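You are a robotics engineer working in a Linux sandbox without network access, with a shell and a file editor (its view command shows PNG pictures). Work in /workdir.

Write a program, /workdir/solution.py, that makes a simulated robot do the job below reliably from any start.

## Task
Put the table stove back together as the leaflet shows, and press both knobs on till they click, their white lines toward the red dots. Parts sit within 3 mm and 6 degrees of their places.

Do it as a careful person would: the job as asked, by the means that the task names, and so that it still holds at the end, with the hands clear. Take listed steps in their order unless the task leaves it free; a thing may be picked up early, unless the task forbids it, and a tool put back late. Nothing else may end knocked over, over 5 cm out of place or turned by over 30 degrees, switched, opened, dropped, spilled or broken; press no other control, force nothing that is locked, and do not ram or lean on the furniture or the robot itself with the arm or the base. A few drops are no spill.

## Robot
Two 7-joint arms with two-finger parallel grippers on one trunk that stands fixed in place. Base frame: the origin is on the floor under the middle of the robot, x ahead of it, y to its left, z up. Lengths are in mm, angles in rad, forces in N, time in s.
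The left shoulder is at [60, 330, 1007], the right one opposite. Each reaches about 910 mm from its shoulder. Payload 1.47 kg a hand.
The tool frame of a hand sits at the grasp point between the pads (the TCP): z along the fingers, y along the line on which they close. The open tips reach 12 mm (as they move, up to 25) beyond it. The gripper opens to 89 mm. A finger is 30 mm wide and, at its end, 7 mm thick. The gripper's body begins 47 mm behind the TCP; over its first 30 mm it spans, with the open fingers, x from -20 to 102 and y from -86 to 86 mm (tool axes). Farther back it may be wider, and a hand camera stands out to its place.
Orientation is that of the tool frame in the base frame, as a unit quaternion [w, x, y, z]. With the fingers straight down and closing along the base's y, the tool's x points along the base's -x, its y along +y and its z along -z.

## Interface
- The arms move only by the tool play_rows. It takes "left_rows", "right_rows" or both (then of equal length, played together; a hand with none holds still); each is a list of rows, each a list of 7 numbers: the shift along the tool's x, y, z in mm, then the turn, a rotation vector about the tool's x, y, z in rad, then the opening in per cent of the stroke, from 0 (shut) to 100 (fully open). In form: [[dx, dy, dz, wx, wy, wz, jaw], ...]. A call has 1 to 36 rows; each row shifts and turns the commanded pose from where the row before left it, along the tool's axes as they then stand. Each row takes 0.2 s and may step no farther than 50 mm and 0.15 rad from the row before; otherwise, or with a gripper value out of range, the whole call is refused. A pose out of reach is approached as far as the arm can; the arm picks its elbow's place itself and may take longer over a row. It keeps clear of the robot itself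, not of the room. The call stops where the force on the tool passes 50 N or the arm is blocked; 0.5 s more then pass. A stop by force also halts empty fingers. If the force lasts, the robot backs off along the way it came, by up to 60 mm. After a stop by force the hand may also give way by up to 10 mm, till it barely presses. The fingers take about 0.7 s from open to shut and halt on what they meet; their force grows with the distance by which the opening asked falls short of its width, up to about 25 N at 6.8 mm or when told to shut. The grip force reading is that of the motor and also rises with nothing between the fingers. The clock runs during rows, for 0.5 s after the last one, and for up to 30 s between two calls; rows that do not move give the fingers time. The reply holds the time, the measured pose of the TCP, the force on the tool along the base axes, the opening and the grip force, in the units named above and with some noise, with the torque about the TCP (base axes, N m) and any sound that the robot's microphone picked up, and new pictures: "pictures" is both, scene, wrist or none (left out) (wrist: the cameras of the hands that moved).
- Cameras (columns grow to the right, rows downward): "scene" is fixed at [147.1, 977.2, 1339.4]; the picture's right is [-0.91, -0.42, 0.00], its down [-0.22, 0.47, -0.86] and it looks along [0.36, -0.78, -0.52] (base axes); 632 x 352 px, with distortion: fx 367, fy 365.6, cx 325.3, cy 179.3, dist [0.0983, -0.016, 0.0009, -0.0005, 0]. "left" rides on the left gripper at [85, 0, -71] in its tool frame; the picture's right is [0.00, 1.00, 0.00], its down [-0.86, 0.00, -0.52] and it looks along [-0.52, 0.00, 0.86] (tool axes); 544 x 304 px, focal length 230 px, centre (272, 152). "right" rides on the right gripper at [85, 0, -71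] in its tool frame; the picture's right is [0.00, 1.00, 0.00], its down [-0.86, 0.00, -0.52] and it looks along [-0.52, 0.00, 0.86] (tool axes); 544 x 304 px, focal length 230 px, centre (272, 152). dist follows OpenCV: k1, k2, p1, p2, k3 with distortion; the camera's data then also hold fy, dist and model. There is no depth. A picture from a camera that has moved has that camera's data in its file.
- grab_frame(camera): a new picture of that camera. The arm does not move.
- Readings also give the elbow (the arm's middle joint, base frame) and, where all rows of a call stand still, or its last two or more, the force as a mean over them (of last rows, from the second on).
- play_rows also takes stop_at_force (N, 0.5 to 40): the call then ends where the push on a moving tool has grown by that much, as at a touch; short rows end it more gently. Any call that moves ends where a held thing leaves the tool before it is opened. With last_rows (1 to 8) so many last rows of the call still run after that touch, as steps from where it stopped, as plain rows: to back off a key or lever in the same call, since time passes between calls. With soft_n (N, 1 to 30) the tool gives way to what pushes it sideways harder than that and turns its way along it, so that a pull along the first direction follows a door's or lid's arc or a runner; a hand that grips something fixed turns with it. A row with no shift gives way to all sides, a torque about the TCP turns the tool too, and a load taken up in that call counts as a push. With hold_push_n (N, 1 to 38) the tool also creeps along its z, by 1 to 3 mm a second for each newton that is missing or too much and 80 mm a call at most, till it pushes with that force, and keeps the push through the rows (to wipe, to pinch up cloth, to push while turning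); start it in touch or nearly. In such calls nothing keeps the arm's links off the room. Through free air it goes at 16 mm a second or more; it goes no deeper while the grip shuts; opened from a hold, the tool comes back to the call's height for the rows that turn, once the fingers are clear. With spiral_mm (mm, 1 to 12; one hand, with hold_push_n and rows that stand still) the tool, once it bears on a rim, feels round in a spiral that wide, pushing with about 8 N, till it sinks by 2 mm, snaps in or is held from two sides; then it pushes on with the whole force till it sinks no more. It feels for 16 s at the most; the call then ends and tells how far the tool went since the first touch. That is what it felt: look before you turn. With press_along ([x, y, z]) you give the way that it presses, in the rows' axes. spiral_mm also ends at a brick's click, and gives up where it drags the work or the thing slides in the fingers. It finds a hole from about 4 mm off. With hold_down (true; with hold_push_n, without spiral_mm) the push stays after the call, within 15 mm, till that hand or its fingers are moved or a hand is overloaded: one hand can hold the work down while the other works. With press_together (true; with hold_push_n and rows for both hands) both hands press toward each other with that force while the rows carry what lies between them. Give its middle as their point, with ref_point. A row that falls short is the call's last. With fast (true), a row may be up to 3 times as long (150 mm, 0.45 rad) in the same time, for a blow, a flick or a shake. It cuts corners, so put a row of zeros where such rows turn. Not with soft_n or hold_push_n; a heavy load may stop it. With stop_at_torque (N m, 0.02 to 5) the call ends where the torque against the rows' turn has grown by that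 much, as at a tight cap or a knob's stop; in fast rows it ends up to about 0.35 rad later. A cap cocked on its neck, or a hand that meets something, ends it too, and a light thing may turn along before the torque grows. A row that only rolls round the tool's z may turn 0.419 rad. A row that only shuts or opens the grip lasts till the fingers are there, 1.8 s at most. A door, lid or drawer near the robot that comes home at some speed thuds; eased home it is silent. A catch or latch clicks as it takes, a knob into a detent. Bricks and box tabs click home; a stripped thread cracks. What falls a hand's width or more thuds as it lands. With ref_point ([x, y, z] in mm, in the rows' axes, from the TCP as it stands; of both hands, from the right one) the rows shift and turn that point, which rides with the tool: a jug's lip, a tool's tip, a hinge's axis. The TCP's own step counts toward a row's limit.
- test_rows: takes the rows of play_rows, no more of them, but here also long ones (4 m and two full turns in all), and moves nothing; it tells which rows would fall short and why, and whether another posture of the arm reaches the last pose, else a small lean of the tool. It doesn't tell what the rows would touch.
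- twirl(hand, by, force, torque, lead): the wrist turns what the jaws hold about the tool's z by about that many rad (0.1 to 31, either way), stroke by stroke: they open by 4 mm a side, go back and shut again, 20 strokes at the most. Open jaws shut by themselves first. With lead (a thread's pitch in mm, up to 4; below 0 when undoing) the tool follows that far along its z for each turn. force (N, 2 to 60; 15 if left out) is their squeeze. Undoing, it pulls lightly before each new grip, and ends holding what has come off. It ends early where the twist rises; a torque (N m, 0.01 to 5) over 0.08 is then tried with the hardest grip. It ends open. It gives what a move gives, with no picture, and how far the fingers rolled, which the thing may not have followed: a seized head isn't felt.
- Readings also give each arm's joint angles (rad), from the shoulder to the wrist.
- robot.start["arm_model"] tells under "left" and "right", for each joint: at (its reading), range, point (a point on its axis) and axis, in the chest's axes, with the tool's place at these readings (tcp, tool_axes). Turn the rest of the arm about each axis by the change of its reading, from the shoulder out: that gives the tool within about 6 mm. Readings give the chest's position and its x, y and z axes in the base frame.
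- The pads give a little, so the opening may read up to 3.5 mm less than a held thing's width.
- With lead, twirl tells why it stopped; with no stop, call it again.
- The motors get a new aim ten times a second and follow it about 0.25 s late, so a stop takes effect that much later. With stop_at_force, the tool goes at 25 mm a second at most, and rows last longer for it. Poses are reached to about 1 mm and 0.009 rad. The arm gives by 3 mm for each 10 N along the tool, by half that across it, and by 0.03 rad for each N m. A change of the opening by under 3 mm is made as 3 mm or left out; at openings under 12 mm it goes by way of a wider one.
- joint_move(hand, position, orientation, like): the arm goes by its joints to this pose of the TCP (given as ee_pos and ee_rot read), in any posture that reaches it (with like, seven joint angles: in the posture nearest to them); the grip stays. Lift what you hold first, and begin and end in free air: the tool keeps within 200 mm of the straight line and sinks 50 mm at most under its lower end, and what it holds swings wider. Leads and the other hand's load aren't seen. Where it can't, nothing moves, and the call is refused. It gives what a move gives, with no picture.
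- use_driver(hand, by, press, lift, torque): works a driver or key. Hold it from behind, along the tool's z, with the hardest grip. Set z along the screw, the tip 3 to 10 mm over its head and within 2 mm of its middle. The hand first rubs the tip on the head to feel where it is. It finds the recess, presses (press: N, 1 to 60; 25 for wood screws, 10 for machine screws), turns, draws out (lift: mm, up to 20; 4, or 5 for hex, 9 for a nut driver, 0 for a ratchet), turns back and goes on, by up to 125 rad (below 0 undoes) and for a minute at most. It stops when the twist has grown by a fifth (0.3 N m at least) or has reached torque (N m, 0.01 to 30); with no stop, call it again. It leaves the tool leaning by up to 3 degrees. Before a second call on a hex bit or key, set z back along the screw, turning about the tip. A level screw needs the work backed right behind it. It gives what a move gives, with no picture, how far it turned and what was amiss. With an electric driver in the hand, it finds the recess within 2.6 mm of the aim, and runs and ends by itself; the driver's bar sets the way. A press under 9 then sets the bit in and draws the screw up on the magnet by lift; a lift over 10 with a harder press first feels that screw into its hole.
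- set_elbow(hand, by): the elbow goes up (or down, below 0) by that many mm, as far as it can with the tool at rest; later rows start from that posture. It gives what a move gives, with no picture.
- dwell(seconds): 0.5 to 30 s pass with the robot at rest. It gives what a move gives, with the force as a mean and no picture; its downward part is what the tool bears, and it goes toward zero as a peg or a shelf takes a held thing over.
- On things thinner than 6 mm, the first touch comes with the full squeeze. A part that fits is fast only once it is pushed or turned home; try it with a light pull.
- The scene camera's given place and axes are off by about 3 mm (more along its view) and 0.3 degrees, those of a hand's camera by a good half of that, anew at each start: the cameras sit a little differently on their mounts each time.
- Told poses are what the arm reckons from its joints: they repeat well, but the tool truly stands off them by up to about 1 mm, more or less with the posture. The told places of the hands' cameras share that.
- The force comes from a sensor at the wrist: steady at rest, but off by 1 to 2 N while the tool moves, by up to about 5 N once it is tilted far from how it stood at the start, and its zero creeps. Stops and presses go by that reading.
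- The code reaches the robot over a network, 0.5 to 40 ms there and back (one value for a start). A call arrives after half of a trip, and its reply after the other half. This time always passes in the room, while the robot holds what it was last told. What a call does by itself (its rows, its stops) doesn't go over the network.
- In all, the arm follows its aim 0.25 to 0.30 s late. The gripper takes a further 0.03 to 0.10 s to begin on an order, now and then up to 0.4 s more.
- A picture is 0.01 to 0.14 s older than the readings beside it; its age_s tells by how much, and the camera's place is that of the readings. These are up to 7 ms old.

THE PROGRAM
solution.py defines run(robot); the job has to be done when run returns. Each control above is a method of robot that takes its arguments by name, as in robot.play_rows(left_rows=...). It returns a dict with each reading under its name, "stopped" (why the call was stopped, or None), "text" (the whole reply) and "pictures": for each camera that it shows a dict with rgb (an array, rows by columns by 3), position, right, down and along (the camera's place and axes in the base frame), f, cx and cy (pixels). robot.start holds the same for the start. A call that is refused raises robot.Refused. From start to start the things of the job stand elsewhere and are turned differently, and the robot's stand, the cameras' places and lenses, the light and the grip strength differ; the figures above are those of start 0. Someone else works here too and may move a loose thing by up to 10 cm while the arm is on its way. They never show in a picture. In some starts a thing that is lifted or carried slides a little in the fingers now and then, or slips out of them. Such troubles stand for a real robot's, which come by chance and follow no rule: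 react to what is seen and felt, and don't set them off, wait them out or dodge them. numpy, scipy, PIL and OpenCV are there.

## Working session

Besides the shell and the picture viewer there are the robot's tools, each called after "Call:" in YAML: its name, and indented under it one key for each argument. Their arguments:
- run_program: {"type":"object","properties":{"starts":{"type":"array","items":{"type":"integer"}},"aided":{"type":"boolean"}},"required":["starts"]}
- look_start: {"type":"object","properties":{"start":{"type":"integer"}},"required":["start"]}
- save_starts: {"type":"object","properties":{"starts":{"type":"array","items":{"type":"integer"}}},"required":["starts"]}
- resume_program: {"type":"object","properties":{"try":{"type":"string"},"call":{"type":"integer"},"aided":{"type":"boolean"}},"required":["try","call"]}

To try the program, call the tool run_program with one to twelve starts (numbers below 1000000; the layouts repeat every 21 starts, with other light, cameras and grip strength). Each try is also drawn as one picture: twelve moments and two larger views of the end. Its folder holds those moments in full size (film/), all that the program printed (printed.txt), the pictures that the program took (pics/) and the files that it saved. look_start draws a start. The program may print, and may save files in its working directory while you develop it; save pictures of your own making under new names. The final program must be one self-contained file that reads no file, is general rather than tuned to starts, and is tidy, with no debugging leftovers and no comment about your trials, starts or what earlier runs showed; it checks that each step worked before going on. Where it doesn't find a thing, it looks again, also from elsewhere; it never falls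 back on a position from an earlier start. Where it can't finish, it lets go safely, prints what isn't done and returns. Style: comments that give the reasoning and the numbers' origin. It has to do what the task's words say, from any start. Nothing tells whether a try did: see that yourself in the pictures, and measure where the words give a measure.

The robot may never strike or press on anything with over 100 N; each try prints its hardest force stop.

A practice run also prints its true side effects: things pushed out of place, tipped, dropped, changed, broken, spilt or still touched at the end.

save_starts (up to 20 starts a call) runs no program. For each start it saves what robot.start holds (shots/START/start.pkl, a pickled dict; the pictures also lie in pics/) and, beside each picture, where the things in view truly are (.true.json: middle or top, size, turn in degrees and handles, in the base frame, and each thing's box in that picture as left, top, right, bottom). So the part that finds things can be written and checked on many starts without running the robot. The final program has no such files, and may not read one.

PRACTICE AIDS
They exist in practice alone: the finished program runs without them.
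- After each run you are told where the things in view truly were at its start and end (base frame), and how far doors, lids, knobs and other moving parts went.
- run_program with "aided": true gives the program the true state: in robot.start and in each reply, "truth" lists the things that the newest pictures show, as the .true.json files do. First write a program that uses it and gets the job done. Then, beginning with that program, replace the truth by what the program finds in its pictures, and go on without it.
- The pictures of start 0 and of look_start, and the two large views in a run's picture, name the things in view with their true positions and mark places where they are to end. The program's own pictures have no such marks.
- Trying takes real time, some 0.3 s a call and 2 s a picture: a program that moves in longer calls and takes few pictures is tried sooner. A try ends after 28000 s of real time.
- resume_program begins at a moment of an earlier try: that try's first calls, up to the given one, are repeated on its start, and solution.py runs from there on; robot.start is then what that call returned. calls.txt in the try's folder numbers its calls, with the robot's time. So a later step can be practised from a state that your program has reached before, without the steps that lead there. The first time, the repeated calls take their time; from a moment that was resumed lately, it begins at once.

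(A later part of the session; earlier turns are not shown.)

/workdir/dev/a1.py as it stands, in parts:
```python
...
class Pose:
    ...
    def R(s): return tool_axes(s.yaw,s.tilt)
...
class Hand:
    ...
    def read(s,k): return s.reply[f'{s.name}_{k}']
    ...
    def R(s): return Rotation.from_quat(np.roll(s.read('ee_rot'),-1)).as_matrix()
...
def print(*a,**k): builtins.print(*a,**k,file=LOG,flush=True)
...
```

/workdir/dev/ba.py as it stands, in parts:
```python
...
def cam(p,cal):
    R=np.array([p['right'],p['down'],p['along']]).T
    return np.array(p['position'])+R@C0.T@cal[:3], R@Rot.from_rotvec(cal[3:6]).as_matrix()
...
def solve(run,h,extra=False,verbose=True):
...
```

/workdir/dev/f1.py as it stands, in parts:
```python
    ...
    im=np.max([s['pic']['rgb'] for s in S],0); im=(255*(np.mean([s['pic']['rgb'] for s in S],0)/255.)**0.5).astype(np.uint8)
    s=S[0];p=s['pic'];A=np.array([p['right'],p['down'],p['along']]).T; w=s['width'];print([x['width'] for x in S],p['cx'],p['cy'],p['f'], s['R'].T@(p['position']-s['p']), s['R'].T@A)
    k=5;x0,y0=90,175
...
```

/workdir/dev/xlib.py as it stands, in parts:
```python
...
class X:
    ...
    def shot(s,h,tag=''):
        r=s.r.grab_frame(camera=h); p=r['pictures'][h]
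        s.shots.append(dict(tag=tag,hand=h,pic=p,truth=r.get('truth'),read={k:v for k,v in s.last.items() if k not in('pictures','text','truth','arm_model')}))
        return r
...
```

View /workdir/view/a.png

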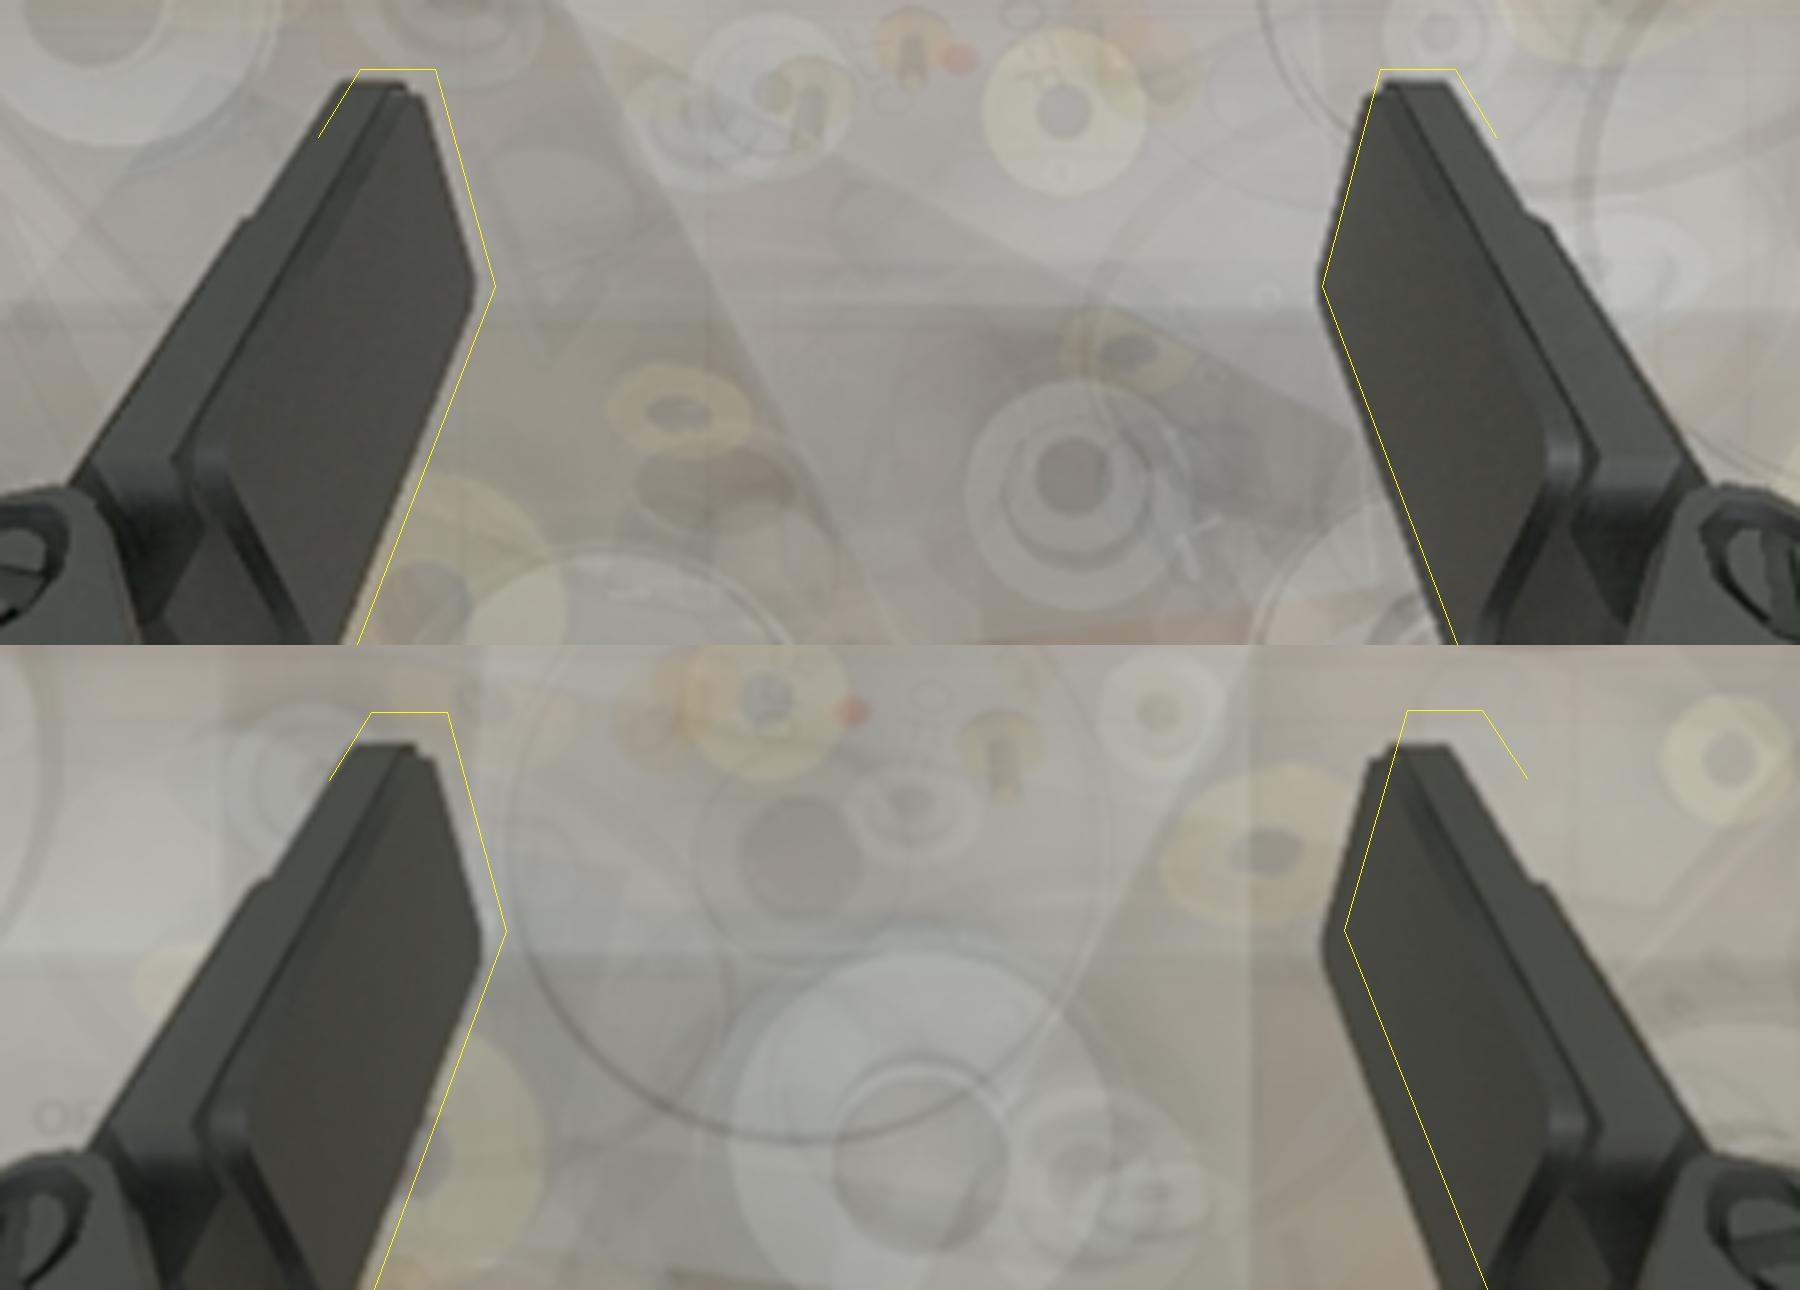

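```bash
cd /workdir && cat > dev/vis.py <<'E'
import itertools
import cv2
import numpy as np
from scipy.optimize import least_squares
from scipy.spatial.transform import Rotation

X, Y, Z = np.eye(3)
def rot_z(a): return Rotation.from_euler('z',a,degrees=True).as_matrix()
def tip(w): return 25.5-53.8+np.sqrt(53.8**2-((w-19)/2)**2)

def circle(radius, z, facing=0, centre=(0,0)):
    a = np.linspace(0, 2*np.pi, int(16+1.2*radius), endpoint=False)
    out = np.c_[np.cos(a), np.sin(a), 0*a]
    return np.stack([radius*out+[*centre, z], np.cross(Z,out), facing*out], 1)

def line(a, b, facing=(0,0,0), gap=3):
    a, b = np.array(a,float), np.array(b,float)
    L = np.linalg.norm(b-a)
    return np.array([[p,(b-a)/L,facing] for p in np.linspace(a,b,int(2+L/gap))])

def shift(d): return np.r_[d,0,0,0]
def turn(axis): return np.r_[0,0,0,np.radians(axis)]

def finger_outline(w, o=np.zeros(4)):
    t=tip(w); y=w/2
    one=np.vstack([line((15,y+7+o[0],t-2),(15,y+7+o[0],t-13),gap=1.5), line((15,y+3,t+o[1]),(15,y+5.5,t+o[1]),gap=0.5),
                   line((9,y+o[2],t),(-9,y+o[2],t),gap=2), line((-15+o[3],y,t-4),(-15+o[3],y,t-32))])
    return np.vstack([one, one*[1,-1,1]])

class Picture:
    def __init__(s, shot, p, R, w, mount=np.zeros(3)):
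        s.rgb = shot['rgb'].astype(np.float32)
        s.axes = np.array([shot['right'],shot['down'],shot['along']]).T
        s.origin = np.array(shot['position'])+R@mount
        s.f, s.centre = shot['f'], np.array([shot['cx'],shot['cy']])-0.5
        soft = cv2.GaussianBlur(s.rgb,(0,0),0.6)
        gx, gy = (cv2.Scharr(soft,-1,*d,scale=1/32) for d in ((1,0),(0,1)))
        xx, yy, xy = (gx*gx).mean(2),(gy*gy).mean(2),(gx*gy).mean(2)
        s.tensor = np.dstack([xx,yy,xy])
        floor = (1.0+0.02*soft.mean(2))**2
        s.field = np.dstack([xx-yy,2*xy])/(xx+yy+floor)[...,None]
        s.free = np.zeros(s.rgb.shape[:2],np.float32); s.free[2:-2,2:-2]=1
        if w is not None:
            t=tip(w)
            for sg in (1,-1):
                pts=np.array([(x*h,sg*(w/2+y),t-dz) for dz,y0,y1,h in((-1,-1,8,16),(14,-1,11,16),(38,-1,20,16),(46,-1,24,16),(70,5,45,12)) for y in(y0,y1) for x in(1,-1)])
                cv2.fillConvexPoly(s.free,cv2.convexHull(np.round(s.project(p+pts@R.T)).astype(np.int32)),0)
    def project(s, P):
        c=(P-s.origin)@s.axes
        return s.f*c[...,:2]/np.maximum(c[...,2:],1)+s.centre
    def cast(s, uv, z):
        ray=np.concatenate([(uv-s.centre)/s.f,np.ones_like(uv[...,:1])],-1)@s.axes.T
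        return s.origin+ray*(z-s.origin[2])/np.minimum(ray[...,2:],-1e-3)
    def sample(s, image, uv):
        return cv2.remap(image, np.atleast_3d(uv.T).T.astype(np.float32) if uv.ndim==2 else uv.astype(np.float32), None, cv2.INTER_LINEAR) if False else s._s(image,uv)
    def _s(s,image,uv):
        m=uv.reshape(-1,uv.shape[-2],2).astype(np.float32)
        return cv2.remap(image,m,None,cv2.INTER_LINEAR).reshape(uv.shape[:-1]+image.shape[2:])
    def trace(s, outline, p, R):
        pts,tan,fac=(outline[:,k]@np.swapaxes(R,-1,-2) for k in range(3))
        pts=pts+p[...,None,:]
        uv=s.project(pts); d=s.project(pts+tan)-uv
        n=d[...,::-1]*[1,-1]/(np.linalg.norm(d,axis=-1,keepdims=True)+1e-9)
        faces=((s.origin-pts)*fac).sum(-1)>=0
        return uv,n,faces,faces&(s.sample(s.free,uv)>0.9)
    def match(s, outline, p, R, field=None):
        uv,n,faces,seen=s.trace(outline,p,R)
        f=s.sample(s.field if field is None else field,uv)
        agree=f[...,0]*(n[...,0]**2-n[...,1]**2)+f[...,1]*2*n[...,0]*n[...,1]
        return (agree*seen).sum(-1)/np.maximum(seen.sum(-1),0.6*faces.sum(-1))
    def fit(s, outline, p, R, freedoms, reaches, steps):
        F=np.array(freedoms)
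        def pose(x):
            d=x@F
            return p+d[...,:3], Rotation.from_rotvec(d[...,3:]).as_matrix()@R
        grid=np.array(list(itertools.product(*[np.arange(-(r//st),r//st+1)*st for r,st in zip(reaches,steps)])),float)
        x=grid[np.argmax(np.concatenate([s.match(outline,*pose(g),cv2.GaussianBlur(s.field,(0,0),0.8)) for g in np.array_split(grid,len(grid)//4000+1)]))]
        for span in (2.5,2,1.5,1.5):
            uv,n,_,seen=s.trace(outline,*pose(x))
            if seen.sum()<12: break
            uv,n,pts=uv[seen],n[seen],outline[seen,0]
            t=np.linspace(-span,span,21)
            J=s.sample(s.tensor,uv[:,None]+t[:,None]*n[:,None])
            e=(J*np.c_[n**2,2*n[:,0]*n[:,1]][:,None]).sum(-1).clip(1e-6)
            top=e.max(1); w=(e/top[:,None]-0.6).clip(0)
            found=uv+n*((w*t).sum(1)/w.sum(1))[:,None]
            weight=np.sqrt(top/(top+25))
            def miss(x):
                q,Q=pose(x)
                return ((s.project(q+pts@Q.T)-found)*n).sum(1)
            def res(x):
                m=miss(x); return np.r_[weight*np.sign(m)*np.sqrt(np.log1p((m/0.5)**2)),0.02*x]
            x=least_squares(res,x,method='lm').x
            s.last=(seen,miss(x),weight)
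        q,Q=pose(x)
        return q,Q,float(s.match(outline,q,Q))
    def draw(s,outline,p,R,k=4,half=70,gamma=0.6):
        uv,n,_,seen=s.trace(outline,p,R); c=np.round((uv.max(0)+uv.min(0))/2).astype(int)
        im=cv2.warpAffine((255*(s.rgb[...,::-1]/255)**gamma).astype(np.uint8),np.array([[k,0,k*(half-c[0])],[0,k,k*(half-c[1])]],float),(int(2*half*k),int(2*half*k)),flags=cv2.INTER_CUBIC)
        for u,v in zip(uv,seen):
            if v: cv2.circle(im,tuple(np.round((u-c+half)*k*4).astype(int).tolist()),3,(255,0,255),-1,cv2.LINE_AA,2)
        return im
E
cat > dev/f2.py <<'E'
import pickle,sys
sys.path.insert(0,'dev')
from vis import *
np.set_printoptions(precision=2,suppress=True,linewidth=200)
o=np.array([float(x) for x in sys.argv[1:5]]) if len(sys.argv)>1 else np.zeros(4)
rows=[];res=[]
for st in range(21):
    S=pickle.load(open(f'shots/{st}/start.pkl','rb'))
    for h in('left','right'):
        p=np.array(S[h+'_ee_pos'],float);R=Rotation.from_quat(np.roll(S[h+'_ee_rot'],-1)).as_matrix()
        pic=Picture(S['pictures'][h],p,R,None); O=finger_outline(S[h+'_gripper_width'],o)
        q,Q,sc=pic.fit(O,p,R,[shift(a) for a in R.T],[6,6,6],[1,1,1])
        d=R.T@(p-q); told=R.T@(pic.origin-p)-[85,0,-71]
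        rows.append(np.r_[d,told,sc]);m=pic.last[1]
        if pic.last[0].all(): res.append(m)
        print(st,h[0],d,told,told+d,round(sc,2),m.std().round(2),S[h+'_gripper_width'])
rows=np.array(rows);print(rows.mean(0),rows.std(0),(rows[:,:3]+rows[:,3:6]).std(0))
print(np.median(res,0).reshape(2,-1))
E
python dev/f2.py
```

```text
0 l [-1.84 -0.06  3.28] [-0.1 -0.5  0.2] [-1.94 -0.56  3.48] 0.86 0.66 88.7
0 r [-4.    0.52  5.73] [ 0.96 -0.7   1.23] [-3.04 -0.18  6.96] 0.94 0.44 88.7
1 l [0.51 2.46 1.62] [ 0.1 -0.9 -0.2] [0.61 1.56 1.42] 0.94 0.34 88.8
1 r [-1.7   2.58  3.23] [ 1.26 -1.07  1.53] [-0.45  1.5   4.76] 0.87 0.53 88.8
2 l [ 1.56 -0.52 -1.17] [ 0.9 -0.3  0.1] [ 2.46 -0.82 -1.07] 0.92 0.44 88.8
2 r [-3.14 -3.26  3.23] [1.5 1.2 1.7] [-1.64 -2.06  4.93] 0.95 0.4 88.8
3 l [-4.28 -3.05  3.8 ] [0.66 0.9  0.13] [-3.62 -2.15  3.92] 0.94 0.46 88.8
3 r [-1.58 -2.81  3.39] [-0.53  1.53  1.83] [-2.11 -1.28  5.22] 0.94 0.5 88.8
4 l [ 2.14  1.11 -2.  ] [1.1  0.13 0.  ] [ 3.24  1.23 -2.  ] 0.89 0.46 88.8
4 r [ 1.83 -0.66  0.13] [0.7  1.77 1.7 ] [2.53 1.11 1.83] 0.94 0.39 88.8
5 l [-0.29 -0.38  0.74] [0.9 0.  0. ] [ 0.61 -0.38  0.74] 0.94 0.4 88.9
5 r [-0.89 -1.52  1.06] [1.3 1.6 1.8] [0.41 0.08 2.86] 0.9 0.42 88.9
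6 l [-1.3  -0.1   3.72] [0.1 0.3 0.4] [-1.2   0.2   4.12] 0.78 0.52 88.7
6 r [ 2.38 -0.96 -0.9 ] [-0.5  1.   1.2] [1.88 0.04 0.3 ] 0.93 0.37 88.7
7 l [-2.62  0.12  4.19] [ 0.6  0.7 -0.1] [-2.02  0.82  4.09] 0.92 0.44 88.9
7 r [-0.85 -1.61 -0.01] [-0.34  1.37  1.43] [-1.18 -0.24  1.43] 0.98 0.35 88.9
8 l [-1.06  1.89  4.25] [-0.3 -0.8  0.3] [-1.36  1.09  4.55] 0.91 0.46 88.9
8 r [-1.51  2.32  0.06] [ 0.7 -1.5  2. ] [-0.81  0.82  2.06] 0.9 0.52 88.9
9 l [-1.95  1.31  6.31] [-0.3 -0.5  0. ] [-2.25  0.81  6.31] 0.94 0.43 88.8
9 r [-1.95  0.59 -0.28] [ 0.6 -1.3  1.5] [-1.35 -0.71  1.22] 0.94 0.36 88.8
10 l [-1.32  1.93  1.75] [-0.8 -0.4  0. ] [-2.12  1.53  1.75] 0.9 0.53 88.9
10 r [-0.05  1.67 -1.05] [-0.4 -1.5  2.1] [-0.45  0.17  1.05] 0.86 0.52 88.9
11 l [-1.56 -1.44  4.22] [ 0.66  0.32 -0.07] [-0.9  -1.13  4.15] 0.86 0.45 88.8
11 r [-0.43 -1.45  0.97] [-0.23  1.66  1.43] [-0.66  0.21  2.4 ] 0.87 0.46 88.8
12 l [ 1.48 -0.6   2.64] [ 0.4 -0.1 -0.2] [ 1.88 -0.7   2.44] 0.89 0.45 88.7
12 r [-2.15 -1.04  2.37] [1.4 0.5 1.6] [-0.75 -0.54  3.97] 0.96 0.31 88.7
13 l [ 0.21 -0.2   1.36] [-0.1  0.8  0.1] [0.11 0.6  1.46] 0.91 0.47 88.9
13 r [-1.09 -0.06  3.78] [-1.16  1.14  1.47] [-2.24  1.08  5.26] 0.97 0.39 88.9
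14 l [-2.21  2.04  3.59] [ 0.2 -1.  -0.1] [-2.01  1.04  3.49] 0.96 0.39 88.8
14 r [-2.52  1.25  2.52] [ 1.56 -0.9   1.63] [-0.96  0.35  4.15] 0.86 0.62 88.8
15 l [-0.53  0.44  3.64] [-0.9 -0.1  0. ] [-1.43  0.34  3.64] 0.9 0.55 88.8
15 r [ 1.08  2.3  -1.23] [-0.34 -1.6   1.83] [0.74 0.7  0.61] 0.87 0.47 88.8
16 l [-1.14 -1.99  0.99] [-0.2   0.97  0.1 ] [-1.34 -1.02  1.09] 0.95 0.36 88.7
16 r [ 1.66 -1.32 -2.37] [-1.7  0.1  1.7] [-0.04 -1.22 -0.67] 0.88 0.52 88.7
17 l [-2.39 -0.3   1.38] [0.3  0.47 0.  ] [-2.09  0.17  1.39] 0.94 0.43 88.7
17 r [-0.04  0.16  1.21] [-0.2   1.33  1.5 ] [-0.23  1.49  2.71] 0.96 0.38 88.7
18 l [1.74 0.56 0.47] [-1.    0.07  0.3 ] [0.74 0.64 0.77] 0.9 0.48 88.9
18 r [ 0.76 -0.41 -1.08] [-1.3  -0.97  1.8 ] [-0.54 -1.37  0.72] 0.88 0.57 88.9
19 l [-0.8   0.18  5.72] [-0.54  0.1   0.23] [-1.34  0.28  5.95] 0.94 0.35 88.8
19 r [1.58 0.06 2.47] [-1.3 -0.8  1.5] [ 0.28 -0.74  3.97] 0.91 0.45 88.8
20 l [-1.26 -1.2   1.63] [-0.54  0.44 -0.07] [-1.8  -0.75  1.56] 0.93 0.44 88.7
20 r [-0.52  0.62  1.69] [-1.03 -0.97  1.34] [-1.55 -0.35  3.02] 0.91 0.42 88.7
[-0.72 -0.02  1.83  0.05  0.06  0.83  0.91] [1.64 1.47 2.13 0.84 0.96 0.8  0.04] [1.51 0.96 2.01]
[[-0.14 -0.21 -0.23 -0.24 -0.15 -0.28 -0.26 -0.26 -0.29  0.51  0.49  0.47  0.48  0.47  0.49  0.51  0.37  0.29  0.37  0.37  0.31  0.26  0.29  0.32  0.39  0.32  0.33 -0.05 -0.03 -0.08 -0.12 -0.03
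  -0.16 -0.07 -0.09 -0.08 -0.14 -0.23]
 [ 0.18  0.24  0.23  0.23  0.26  0.26  0.22  0.29  0.3  -0.54 -0.52 -0.47 -0.49 -0.49 -0.47 -0.45 -0.43 -0.44 -0.34 -0.34 -0.35 -0.34 -0.3  -0.28 -0.3  -0.21 -0.25  0.06  0.03  0.07  0.12  0.05
   0.05  0.07  0.06  0.04  0.07  0.06]]
```

```bash
cd /workdir && python dev/ba.py; python - <<'E'
import pickle,numpy as np
np.set_printoptions(precision=2,suppress=True,linewidth=200)
for run in ('011_start1','011_start4'):
  S=pickle.load(open(f'runs/{run}/shots.pkl','rb'))
  for h in ('left','right'):
    T=[s for s in S if s['hand']==h]
    D=np.array([np.array(s['pic']['position'])-s['p'] for s in T]);Rs=np.array([s['R'] for s in T])
    A=np.vstack([np.hstack([R,np.eye(3)]) for R in Rs]);x,*_=np.linalg.lstsq(A,D.ravel(),rcond=None)
    print(run,h,x,(A@x-D.ravel()).std(), np.einsum('nji,nj->ni',Rs,D).std(0))
E
```

```text
008_start0 left 34 dots [-64.59  35.81 812.85 -64.54 -36.1  812.9 ] cam [-1.03 -0.86  0.77] [-0.24  0.34  0.11] [] rms 0.19 max 0.77
008_start0 left 34 dots [-64.58  35.81 812.86 -64.53 -36.1  812.87] cam [-1.13 -0.92  0.9 ] [-0.23  0.36  0.11] [-0.14  0.12] rms 0.19 max 0.77
008_start0 right 34 dots [-65.73  35.36 810.59 -65.7  -36.63 810.57] cam [-2.15  0.4   4.85] [-0.19 -0.05  0.01] [] rms 0.32 max 1.36
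008_start0 right 34 dots [-65.76  35.34 810.7  -65.71 -36.62 810.55] cam [-2.07  0.24  4.88] [-0.22 -0.    0.  ] [ 0.15 -0.4 ] rms 0.31 max 1.33
008_start5 left 34 dots [-65.01  35.57 812.58 -65.05 -36.32 812.65] cam [ 1.07  0.09 -1.75] [-0.05 -0.01  0.14] [] rms 0.21 max 0.66
008_start5 left 34 dots [-65.    35.57 812.6  -65.05 -36.32 812.62] cam [ 0.91  0.06 -1.51] [-0.05 -0.    0.14] [-0.19  0.09] rms 0.20 max 0.65
008_start5 right 34 dots [-65.3   37.05 810.4  -65.31 -35.   810.41] cam [ 0.87 -0.11  0.14] [ 0.06  0.13 -0.09] [] rms 0.29 max 1.26
008_start5 right 34 dots [-65.32  37.05 810.51 -65.32 -34.99 810.36] cam [ 1.37 -0.25 -0.57] [ 0.03  0.17 -0.09] [ 0.62 -0.39] rms 0.27 max 1.23
008_start17 left 34 dots [-64.17  37.3  812.32 -64.13 -34.52 812.13] cam [-1.38  0.3  -0.71] [-0.27  0.11 -0.03] [] rms 0.45 max 2.07
008_start17 left 34 dots [-64.17  37.33 812.32 -64.1  -34.57 812.04] cam [-0.72  0.09 -2.05] [-0.23  0.18 -0.03] [0.68 0.36] rms 0.44 max 1.98
008_start17 right 34 dots [-64.7   37.28 810.67 -64.72 -34.64 810.66] cam [0.51 1.26 0.06] [-0.14  0.3   0.08] [] rms 0.35 max 1.32
008_start17 right 34 dots [-64.72  37.26 810.72 -64.72 -34.62 810.68] cam [0.25 1.17 0.59] [-0.16  0.32  0.08] [-0.25 -0.22] rms 0.35 max 1.51
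008_start17 right 34 dots [-64.7   37.28 810.67 -64.72 -34.64 810.66] cam [0.51 1.26 0.06] [-0.14  0.3   0.08] [] rms 0.35 max 1.32
[ 84.58  -1.3  -69.45] [-0.52 -0.    0.86] 229.5 dict_keys(['position', 'right', 'down', 'along', 'f', 'cx', 'cy', 'age_s', 'rgb'])
011_start1 left [ 84.96  -0.02 -70.74   0.18  -0.72   0.28] 0.1793879374901512 [0.34 0.28 0.17]
011_start1 right [ 85.07  -0.01 -70.51  -1.09  -1.08  -0.99] 0.17338268907046597 [0.74 0.73 0.28]
011_start4 left [ 84.9   -0.24 -70.08  -0.78  -0.     0.97] 0.14670147301042502 [0.18 0.31 0.16]
011_start4 right [ 85.04   0.02 -70.87  -0.48   1.69  -1.53] 0.1953938477288443 [0.67 0.37 0.28]
```

```bash
cd /workdir && cat > dev/f3.py <<'E'
import pickle,sys
sys.path.insert(0,'dev')
from vis import *
import ba
np.set_printoptions(precision=2,suppress=True,linewidth=200)
NOM=np.array([85,0,-71.])
_load=pickle.load
def load(f):
    S=_load(f)
    for s in S:
        h=s['hand'];s['p']=np.array(s['read'][h+'_ee_pos']);s['R']=Rotation.from_quat(np.roll(s['read'][h+'_ee_rot'],-1)).as_matrix()
        s['pic']['position']=s['p']+s['R']@NOM; s['w']=s['read'][h+'_gripper_width']
    return S
ba.pickle.load=load
out=[]
for run in ('008_start0','008_start5','008_start17'):
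  for h in('left','right'):
    x,S=ba.solve(run,h)
    cal=x[6:]
    os=[]
    for s in S[:6]:
        o_,R_=ba.cam(s['pic'],cal); sh=dict(s['pic'],position=o_,right=R_[:,0],down=R_[:,1],along=R_[:,2],cx=272.5,cy=152.5)
        pic=Picture(sh,s['p'],s['R'],None); O=finger_outline(s['w'])
        q,Q,sc=pic.fit(O,s['p'],s['R'],[shift(a) for a in s['R'].T],[6,6,6],[1,1,1])
        if not pic.last[0].all(): continue
        uv,n,_,_=pic.trace(O,q,Q); found=uv-n*pic.last[1][:,None]
        def res(o):
            P=finger_outline(s['w'],o[:4])[:,0]+[0,o[4],0]
            return ((pic.project(s['p']+P@s['R'].T)-found)*n).sum(1)
        r=least_squares(res,np.zeros(5),loss='soft_l1',f_scale=0.3);os.append(np.r_[r.x,r.fun.std()])
    print('   ',np.median(os,0),np.std(os,0),s['w']);out.append(np.median(os,0))
print(np.mean(out,0))
E
python dev/f3.py
```

```text
008_start0 left 34 dots [-64.56  36.33 812.21 -64.55 -35.51 812.36] cam [-0.83 -0.95  1.76] [-0.31  0.36  0.15] [] rms 0.24 max 0.66
    [ 0.75 -1.26  0.88  0.79  0.05  0.2 ] [0.04 0.2  0.03 0.09 0.1  0.06] 88.7
008_start0 right 34 dots [-64.65  36.13 811.52 -64.66 -35.86 811.54] cam [-2.01  0.27  5.35] [-0.21 -0.04  0.03] [] rms 0.32 max 1.26
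    nan nan 88.7
008_start5 left 34 dots [-64.23  35.66 812.31 -64.38 -36.22 812.29] cam [ 0.87  0.41 -1.57] [ 0.01 -0.08  0.2 ] [] rms 0.22 max 0.61
    [ 0.2  -2.18  1.07  0.58  0.28  0.25] [0.09 0.25 0.05 0.14 0.09 0.11] 88.9
008_start5 right 34 dots [-64.23  35.51 811.87 -64.26 -36.37 811.78] cam [0.88 0.1  0.95] [-0.02  0.07 -0.1 ] [] rms 0.28 max 1.07
    [ 0.38 -1.83  0.93  0.52  0.24  0.32] [0.06 0.18 0.05 0.16 0.12 0.13] 88.9
008_start17 left 34 dots [-63.87  36.77 812.18 -63.8  -35.14 812.05] cam [-1.26  0.01 -0.67] [-0.27  0.2  -0.03] [] rms 0.31 max 1.32
    [ 0.79 -1.58  1.07  0.8  -0.03  0.17] [0.04 0.22 0.03 0.08 0.14 0.09] 88.7
008_start17 right 34 dots [-65.01  35.99 811.95 -65.1  -35.94 811.92] cam [0.66 1.13 0.28] [-0.16  0.32  0.14] [] rms 0.23 max 0.75
    [ 0.77 -1.82  1.2   1.01 -0.22  0.19] [0.05 0.23 0.06 0.11 0.15 0.06] 88.7
numpy/_core/fromnumeric.py:3860: RuntimeWarning: Mean of empty slice.
  return _methods._mean(a, axis=axis, dtype=dtype,
numpy/_core/_methods.py:144: RuntimeWarning: invalid value encountered in scalar divide
  ret = ret.dtype.type(ret / rcount)
numpy/_core/_methods.py:222: RuntimeWarning: Degrees of freedom <= 0 for slice
  ret = _var(a, axis=axis, dtype=dtype, out=out, ddof=ddof,
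numpy/_core/_methods.py:180: RuntimeWarning: invalid value encountered in divide
  arrmean = um.true_divide(arrmean, div, out=arrmean,
numpy/_core/_methods.py:214: RuntimeWarning: invalid value encountered in scalar divide
  ret = ret.dtype.type(ret / rcount)
Traceback (most recent call last):
  File "/workdir/dev/f3.py", line 32, in <module>
    print(np.mean(out,0))
          ~~~~~~~^^^^^^^
ValueError: setting an array element with a sequence. The requested array has an inhomogeneous shape after 1 dimensions. The detected shape was (6,) + inhomogeneous part.
```

```bash
cd /workdir && python - <<'E'
import re
s=open('dev/vis.py').read()
s=s.replace("line((15,y+7+o[0],t-2),(15,y+7+o[0],t-13),gap=1.5), line((15,y+3,t+o[1]),(15,y+5.5,t+o[1]),gap=0.5)","line((14,y+7+o[0],t-2),(14,y+7+o[0],t-12),gap=1.5), line((14,y+4,t+o[1]),(14,y+6.5,t+o[1]),gap=0.4)").replace("(-15+o[3],y,t-4),(-15+o[3],y,t-32)","(-14+o[3],y+1,t-4),(-14+o[3],y+1,t-26)")
open('dev/vis.py','w').write(s)
E
python dev/f3.py
```

```text
008_start0 left 34 dots [-64.56  36.33 812.21 -64.55 -35.51 812.36] cam [-0.83 -0.95  1.76] [-0.31  0.36  0.15] [] rms 0.24 max 0.66
    [ 1.5  -0.06  0.88  0.01  0.11  0.35] [0.05 0.2  0.03 0.42 0.11 0.17] 88.7
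008_start0 right 34 dots [-64.65  36.13 811.52 -64.66 -35.86 811.54] cam [-2.01  0.27  5.35] [-0.21 -0.04  0.03] [] rms 0.32 max 1.26
    [ 1.57 -0.17  0.93  0.02  0.29  0.23] [0.05 0.19 0.04 0.34 0.07 0.24] 88.7
008_start5 left 34 dots [-64.23  35.66 812.31 -64.38 -36.22 812.29] cam [ 0.87  0.41 -1.57] [ 0.01 -0.08  0.2 ] [] rms 0.22 max 0.61
    [ 0.92 -1.    1.06 -0.69  0.27  0.31] [0.09 0.21 0.05 0.1  0.1  0.14] 88.9
008_start5 right 34 dots [-64.23  35.51 811.87 -64.26 -36.37 811.78] cam [0.88 0.1  0.95] [-0.02  0.07 -0.1 ] [] rms 0.28 max 1.07
    [ 1.1  -0.68  0.92 -0.46  0.28  0.37] [0.09 0.27 0.06 0.16 0.13 0.15] 88.9
008_start17 left 34 dots [-63.87  36.77 812.18 -63.8  -35.14 812.05] cam [-1.26  0.01 -0.67] [-0.27  0.2  -0.03] [] rms 0.31 max 1.32
    [ 1.55 -0.38  1.06 -0.08 -0.07  0.23] [0.04 0.23 0.03 0.26 0.15 0.19] 88.7
008_start17 right 34 dots [-65.01  35.99 811.95 -65.1  -35.94 811.92] cam [0.66 1.13 0.28] [-0.16  0.32  0.14] [] rms 0.23 max 0.75
    [ 1.51 -0.69  1.19 -0.   -0.19  0.21] [0.05 0.19 0.05 0.14 0.15 0.13] 88.7
[ 1.36 -0.5   1.01 -0.2   0.11  0.28]
```

```bash
cd /workdir && python - <<'E'
s=open('dev/vis.py').read()
a=s.index('def finger_outline');b=s.index('class Picture')
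s=s[:a]+'''def finger_outline(w):
    t=tip(w)-0.5; y=w/2+1
    one=np.vstack([line((14,y+7.3,t-2),(14,y+7.3,t-12),gap=1.5), line((14,y+3,t),(14,y+5.5,t),gap=0.4),
                   line((9,y,t),(-9,y,t),gap=2), line((-14,y,t-4),(-14,y,t-26))])
    return np.vstack([one, one*[1,-1,1]])
NOM=np.array([85,0,-71.])
'''+s[b:]
s=s.replace("s.origin = np.array(shot['position'])+R@mount","s.origin = p+R@(NOM+mount)")
s=s.replace("""        return cv2.remap(image, np.atleast_3d(uv.T).T.astype(np.float32) if uv.ndim==2 else uv.astype(np.float32), None, cv2.INTER_LINEAR) if False else s._s(image,uv)
    def _s(s,image,uv):
""","")
s+='''
def rectangle(x0,x1,y,z):
    return np.vstack([line((x0+1,y,z),(x1-1,y,z),gap=2),line((x0+1,-y,z),(x1-1,-y,z),gap=2),line((x0,1-y,z),(x0,y-1,z),gap=2),line((x1,1-y,z),(x1,y-1,z),gap=2)])
def turned(o,a): return o@rot_z(a).T
def arm():
    L=[]
    for sg in (1,-1):
        L+=[line((28,2.5*sg,58),(76,2.5*sg,58),(0,-sg,0),4),line((28,2.5*sg,48),(68,2.5*sg,48),(0,sg,0),4)]
    return np.vstack(L)
OUT={
 'drip dish':np.vstack([circle(64,12),circle(54,1.5),circle(25.5,13),circle(25.5,0,-1)]),
 'large burner cup':np.vstack([circle(28,24),circle(21,24),circle(8,17)]),
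 'small burner cup':np.vstack([circle(22,24),circle(15,24),circle(8,17)]),
 'large burner ring':np.vstack([circle(28.5,16),circle(10.5,16)]),
 'small burner ring':np.vstack([circle(22.5,16),circle(10.5,16)]),
 'large burner cap':np.vstack([circle(22,16,-1),circle(22,7,1)]),
 'small burner cap':np.vstack([circle(16,16,-1),circle(16,7,1)]),
 'pan support':np.vstack([circle(77,6,-1),circle(77,0,1),circle(70.5,6,1),circle(70.5,0,-1)]+[turned(arm(),a) for a in(0,90,180,270)]),
 'stove knob':np.vstack([circle(18,7,-1),circle(18,0,1),rectangle(-16.5,16.5,7,24),rectangle(3,16,1.75,24)]),
}
HEIGHT={'drip dish':13,'large burner cup':24,'small burner cup':24,'large burner ring':16,'small burner ring':16,'large burner cap':16,'small burner cap':16,'pan support':58,'stove knob':24}
'''
open('dev/vis.py','w').write(s)
E
cat > dev/ds.py <<'E'
import pickle,sys,glob
sys.path.insert(0,'/workdir/dev')
from vis import *
np.set_printoptions(precision=2,suppress=True,linewidth=200)
RUNS=['009_start0','011_start1','011_start2','011_start3','011_start4','011_start6','011_start10']
def load(run):
    S=pickle.load(open(f'/workdir/runs/{run}/shots.pkl','rb'));M={}
    for h in('left','right'):
        ds=[]
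        for s in S:
            if s['hand']==h and s['width']>87:
                pic=Picture(s['pic'],s['p'],s['R'],None)
                q,Q,sc=pic.fit(finger_outline(s['width']),s['p'],s['R'],[shift(a) for a in s['R'].T],[7,5,9],[1,1,1])
                ds.append(s['R'].T@(s['p']-q))
                if len(ds)==5: break
        M[h]=np.median(ds,0)
    for s in S: s['mount']=M[s['hand']]
    return S
def picture(s): return Picture(s['pic'],s['p'],s['R'],s['width'],s['mount'])
def truth(s,name,near=None):
    near=s['p'] if near is None else near
    t=min([t for t in s['truth'] if t['name']==name],key=lambda t:np.linalg.norm(np.array(t['centre'])-near))
    return np.array([*t['centre'][:2],t['foot_top_z'][0]]), t['yaw']+(90 if 'knob' in name else 45)
def sheet(ims,cols,name='a'):
    while len(ims)%cols: ims.append(ims[0]*0)
    cv2.imwrite(f'/workdir/view/{name}.png',np.vstack([np.hstack(ims[i:i+cols]) for i in range(0,len(ims),cols)]))
E
cat > dev/t1.py <<'E'
from ds import *
ims=[];E={}
for run in RUNS:
    S=load(run);done=set()
    for s in S:
        if s['tag'].startswith('pre '):
            name=s['tag'][4:];p,yaw=truth(s,name);pic=picture(s)
            if np.linalg.norm((p-s['p'])[:2])>70: continue
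            F=[shift(X),shift(Y)]+([turn(Z)] if name in('pan support','stove knob') else [])
            q,Q,sc=pic.fit(OUT[name],p+[2,-2,0],rot_z(yaw+2),F,[6,6,6][:len(F)],[1,1,2])
            d=rot_z(np.degrees(np.arctan2(s['R'][1,0],s['R'][0,0]))).T@(q-p)
            E.setdefault(name,[]).append([*d[:2],(np.degrees(np.arctan2(Q[1,0],Q[0,0]))-yaw+180)%360-180,sc,pic.last[1].std()])
            if run==sys.argv[1] and name not in done:
                done.add(name);big=name in('drip dish','pan support')
                ims.append(pic.draw(OUT[name],q,Q,*((2,150) if name=='pan support' else (3,100) if big else (6,50))))
for n,e in E.items(): e=np.array(e);print(n,len(e),e.mean(0),e.std(0),e[:,3].min().round(2))
sheet(ims,3)
E
cd dev && time python t1.py 011_start3
```

```text
drip dish 16 [0.37 0.06 2.   0.69 0.87] [0.4  0.49 0.   0.02 0.04] 0.65
large burner cup 7 [0.32 0.04 2.   0.93 0.31] [0.32 0.49 0.   0.02 0.06] 0.91
small burner cup 8 [0.61 0.09 2.   0.93 0.31] [0.2  0.29 0.   0.02 0.04] 0.91
large burner ring 7 [0.71 0.1  2.   0.95 0.48] [0.44 0.34 0.   0.02 0.09] 0.92
small burner ring 7 [0.71 0.02 2.   0.95 0.51] [0.35 0.45 0.   0.01 0.07] 0.94
large burner cap 7 [ 1.72 -0.01  2.    0.72  0.63] [0.22 0.38 0.   0.04 0.1 ] 0.66
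small burner cap 7 [ 1.5  -0.04  2.    0.75  0.56] [0.58 0.5  0.   0.09 0.1 ] 0.53
pan support 14 [1.55 0.12 0.05 0.61 0.75] [1.86 0.62 0.2  0.04 0.08] 0.56
stove knob 19 [ 0.26  0.08 -0.08  0.66  0.7 ] [0.36 0.27 0.71 0.02 0.07] 0.61
real	0m9.549s
user	0m9.025s
sys	0m0.844s
```

View /workdir/view/a.png

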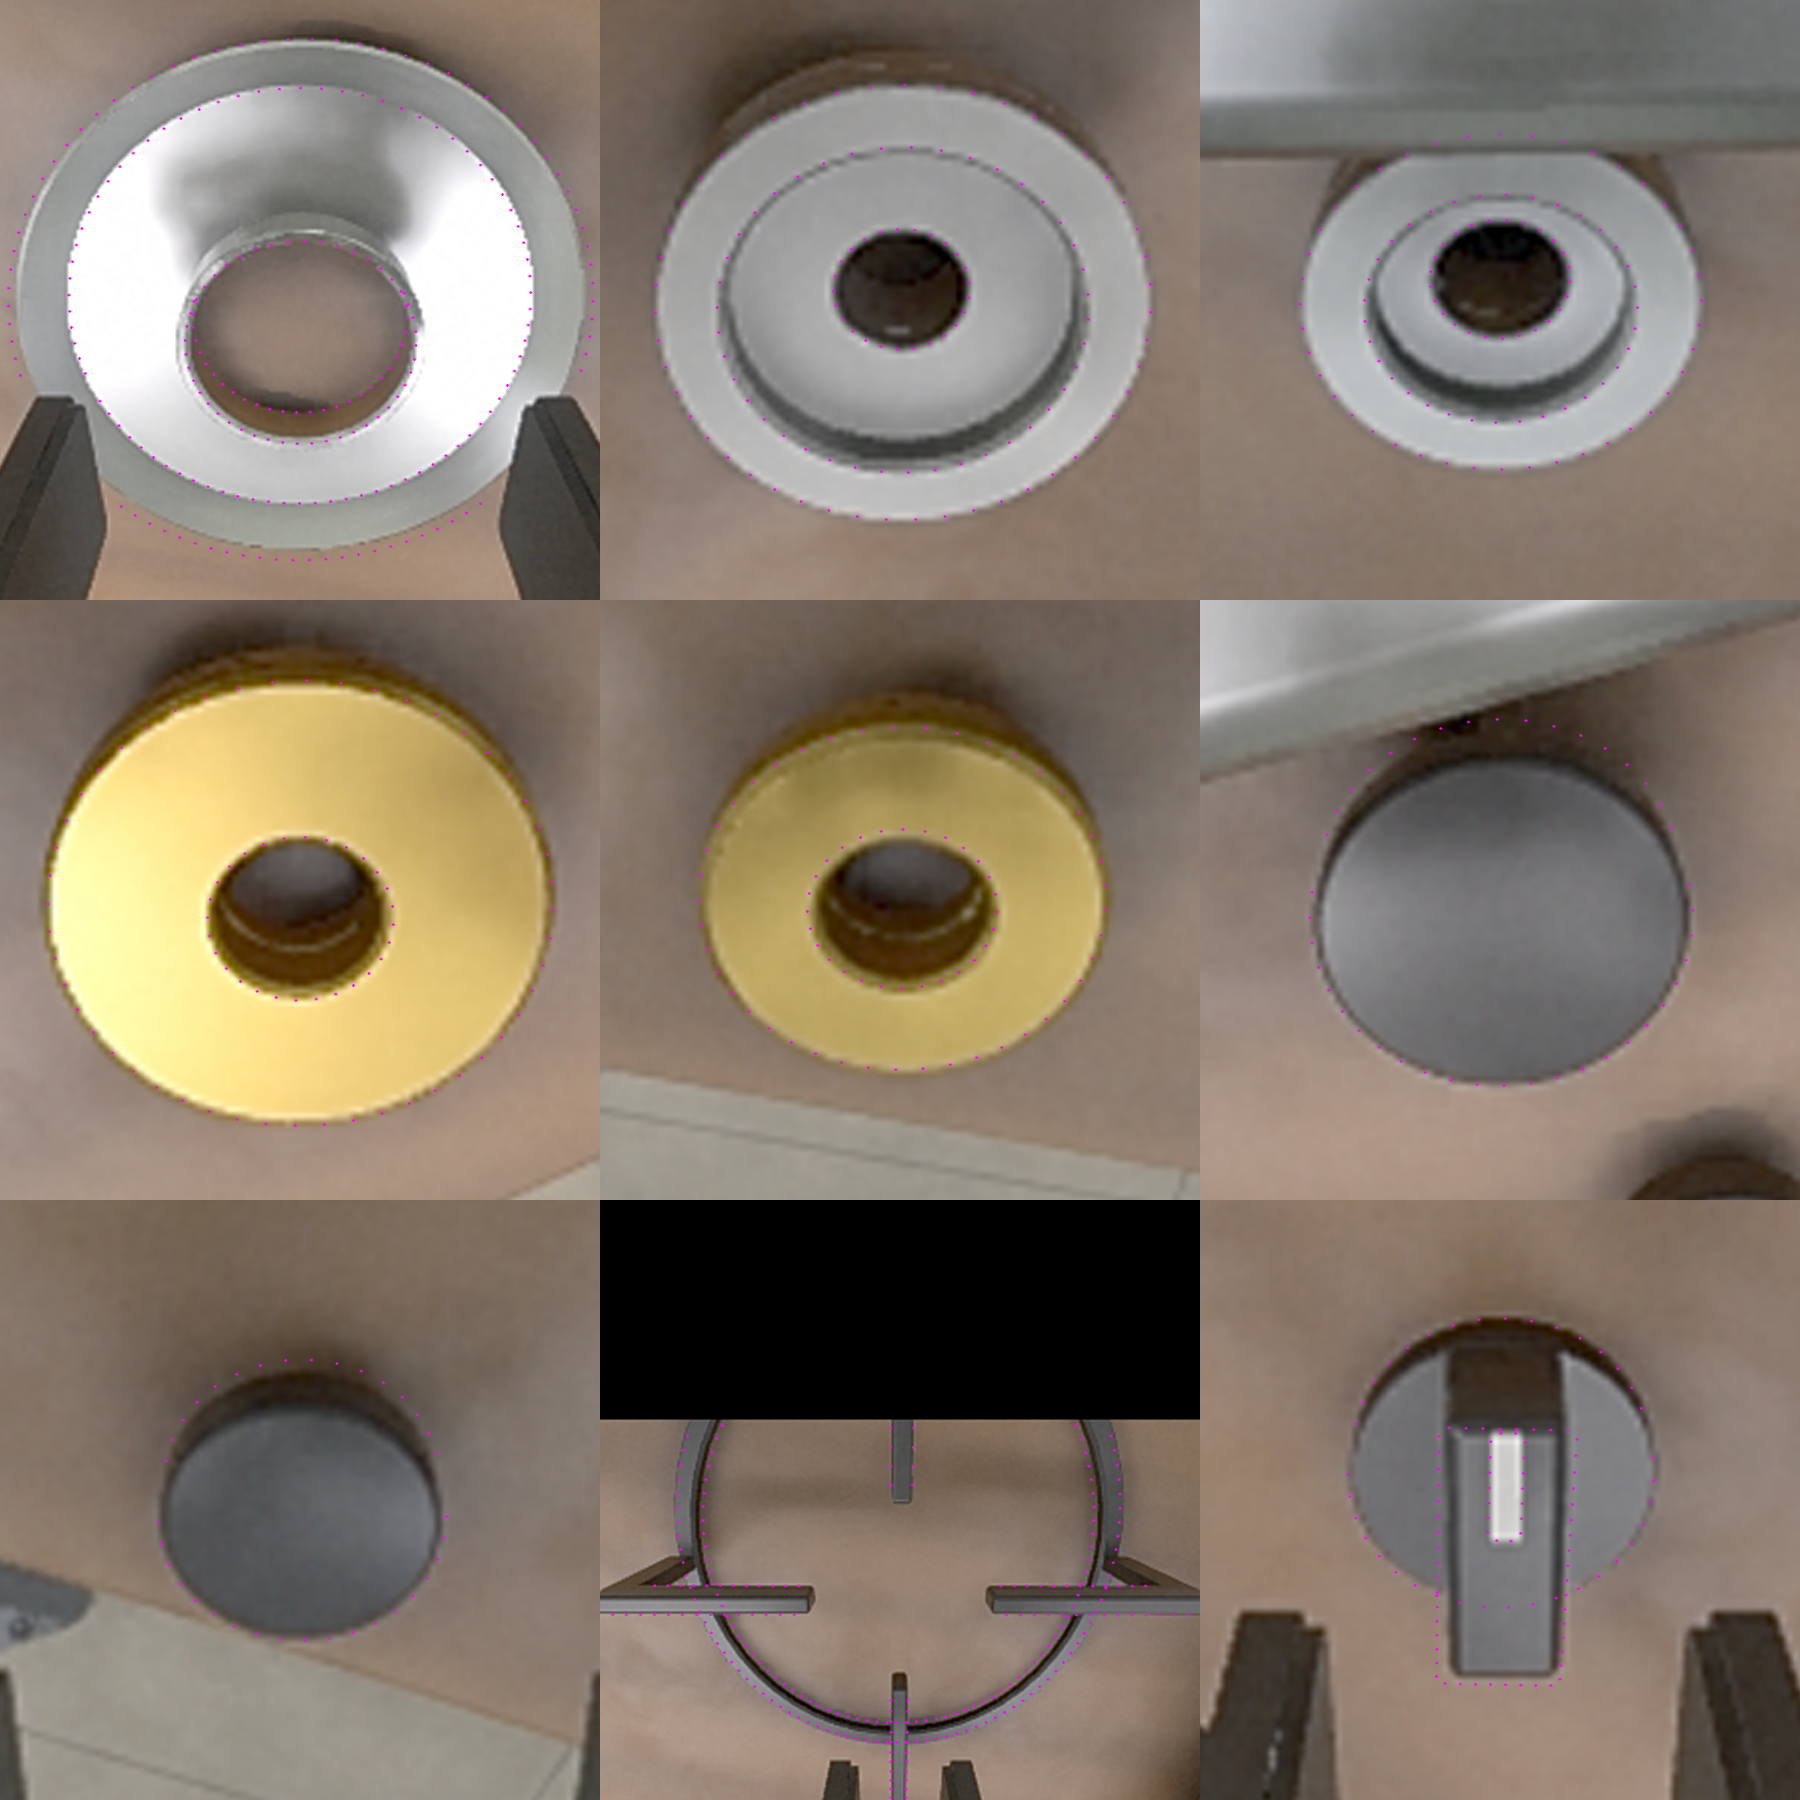

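```bash
cd /workdir/dev && cat > t2.py <<'E'
from ds import *
# accumulate edge strength over (r,z), for the side that faces the camera and the side that faces away
names=['drip dish','large burner cup','small burner ring','large burner cap','small burner cap','pan support','stove knob']
rng={'drip dish':(22,68,-2,16),'large burner cup':(5,31,8,27),'small burner ring':(6,26,2,19),'large burner cap':(16,25,3,19),'small burner cap':(10,19,3,19),'pan support':(67,81,-2,10),'stove knob':(14,21,-2,10)}
acc={};cnt={}
for run in RUNS:
    for s in load(run):
        if not s['tag'].startswith(('pre','survey','down')): continue
        pic=picture(s)
        for t in s['truth']:
            n=t['name']
            if n not in names or t['foot_top_z'][0]>745: continue
            p=np.array([*t['centre'][:2],740.])
            if np.linalg.norm(p-pic.origin)>300: continue
            r0,r1,z0,z1=rng[n]; a=np.linspace(0,2*np.pi,48,endpoint=False);out=np.c_[np.cos(a),np.sin(a),0*a]
            rr,zz=np.meshgrid(np.arange(r0,r1,0.25),np.arange(z1,z0,-0.5))
            P=p+rr[...,None,None]*out+zz[...,None,None]*Z
            uv=pic.project(P);d=pic.project(P+np.cross(Z,out))-uv;nn=d[...,::-1]*[1,-1]/np.linalg.norm(d,axis=-1,keepdims=True)
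            J=pic.sample(pic.tensor,uv);e=(J[...,0]*nn[...,0]**2+J[...,1]*nn[...,1]**2+2*J[...,2]*nn[...,0]*nn[...,1]).clip(0)**0.5
            ok=pic.sample(pic.free,uv)>0.9; fc=((pic.origin-P)*out).sum(-1)>0
            for k,m in enumerate((fc,~fc)):
                acc[n,k]=acc.get((n,k),0)+(e*(ok&m)).sum(-1);cnt[n,k]=cnt.get((n,k),0)+(ok&m).sum(-1)
from scipy.ndimage import maximum_filter
for n in names:
    r0,r1,z0,z1=rng[n]
    for k in(0,1):
        A=acc[n,k]/np.maximum(cnt[n,k],1);pk=np.argwhere((A==maximum_filter(A,(5,7)))&(A>0.35*A.max()))
        print(n,'near' if k==0 else 'far ',[(float(r0+0.25*j),float(z1-0.5*i),round(float(A[i,j]),1)) for i,j in sorted(pk.tolist(),key=lambda q:-A[q[0],q[1]])[:7]])
E
time python t2.py
```

```text
drip dish near [(63.75, 8.5, 27.5), (63.5, 7.0, 27.4), (25.25, 12.5, 22.3), (54.75, 1.0, 20.5), (27.75, 13.0, 18.9), (27.75, 0.5, 14.5)]
drip dish far  [(54.75, 1.0, 34.5), (25.25, 11.5, 29.0)]
large burner cup near [(7.75, 16.5, 32.7), (27.75, 23.0, 18.1)]
large burner cup far  [(7.75, 17.0, 37.2), (20.25, 24.5, 22.7), (27.75, 24.0, 21.0), (20.0, 18.0, 17.5)]
small burner ring near [(10.25, 16.0, 30.6), (21.75, 14.5, 19.5)]
small burner ring far  [(10.0, 14.5, 24.9), (22.0, 15.5, 17.9)]
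large burner cap near [(20.75, 14.0, 10.8), (22.0, 7.0, 4.6)]
large burner cap far  [(21.75, 14.0, 11.0)]
small burner cap near [(15.0, 14.5, 12.6), (16.0, 7.5, 6.4)]
small burner cap far  [(16.0, 14.0, 11.6)]
pan support near [(77.0, 1.0, 9.9), (77.5, 7.5, 8.1), (70.25, 6.0, 6.8), (72.0, 8.0, 6.5), (68.0, -1.5, 4.5), (70.25, 0.5, 4.5), (70.75, -1.5, 4.0)]
pan support far  [(71.75, 7.5, 12.3), (72.25, -0.5, 10.1), (78.25, 6.0, 5.0)]
stove knob near [(18.0, 0.5, 10.3), (18.25, 6.5, 6.3)]
stove knob far  [(18.0, 6.5, 6.7)]
real	0m12.269s
user	0m11.863s
sys	0m0.762s
```

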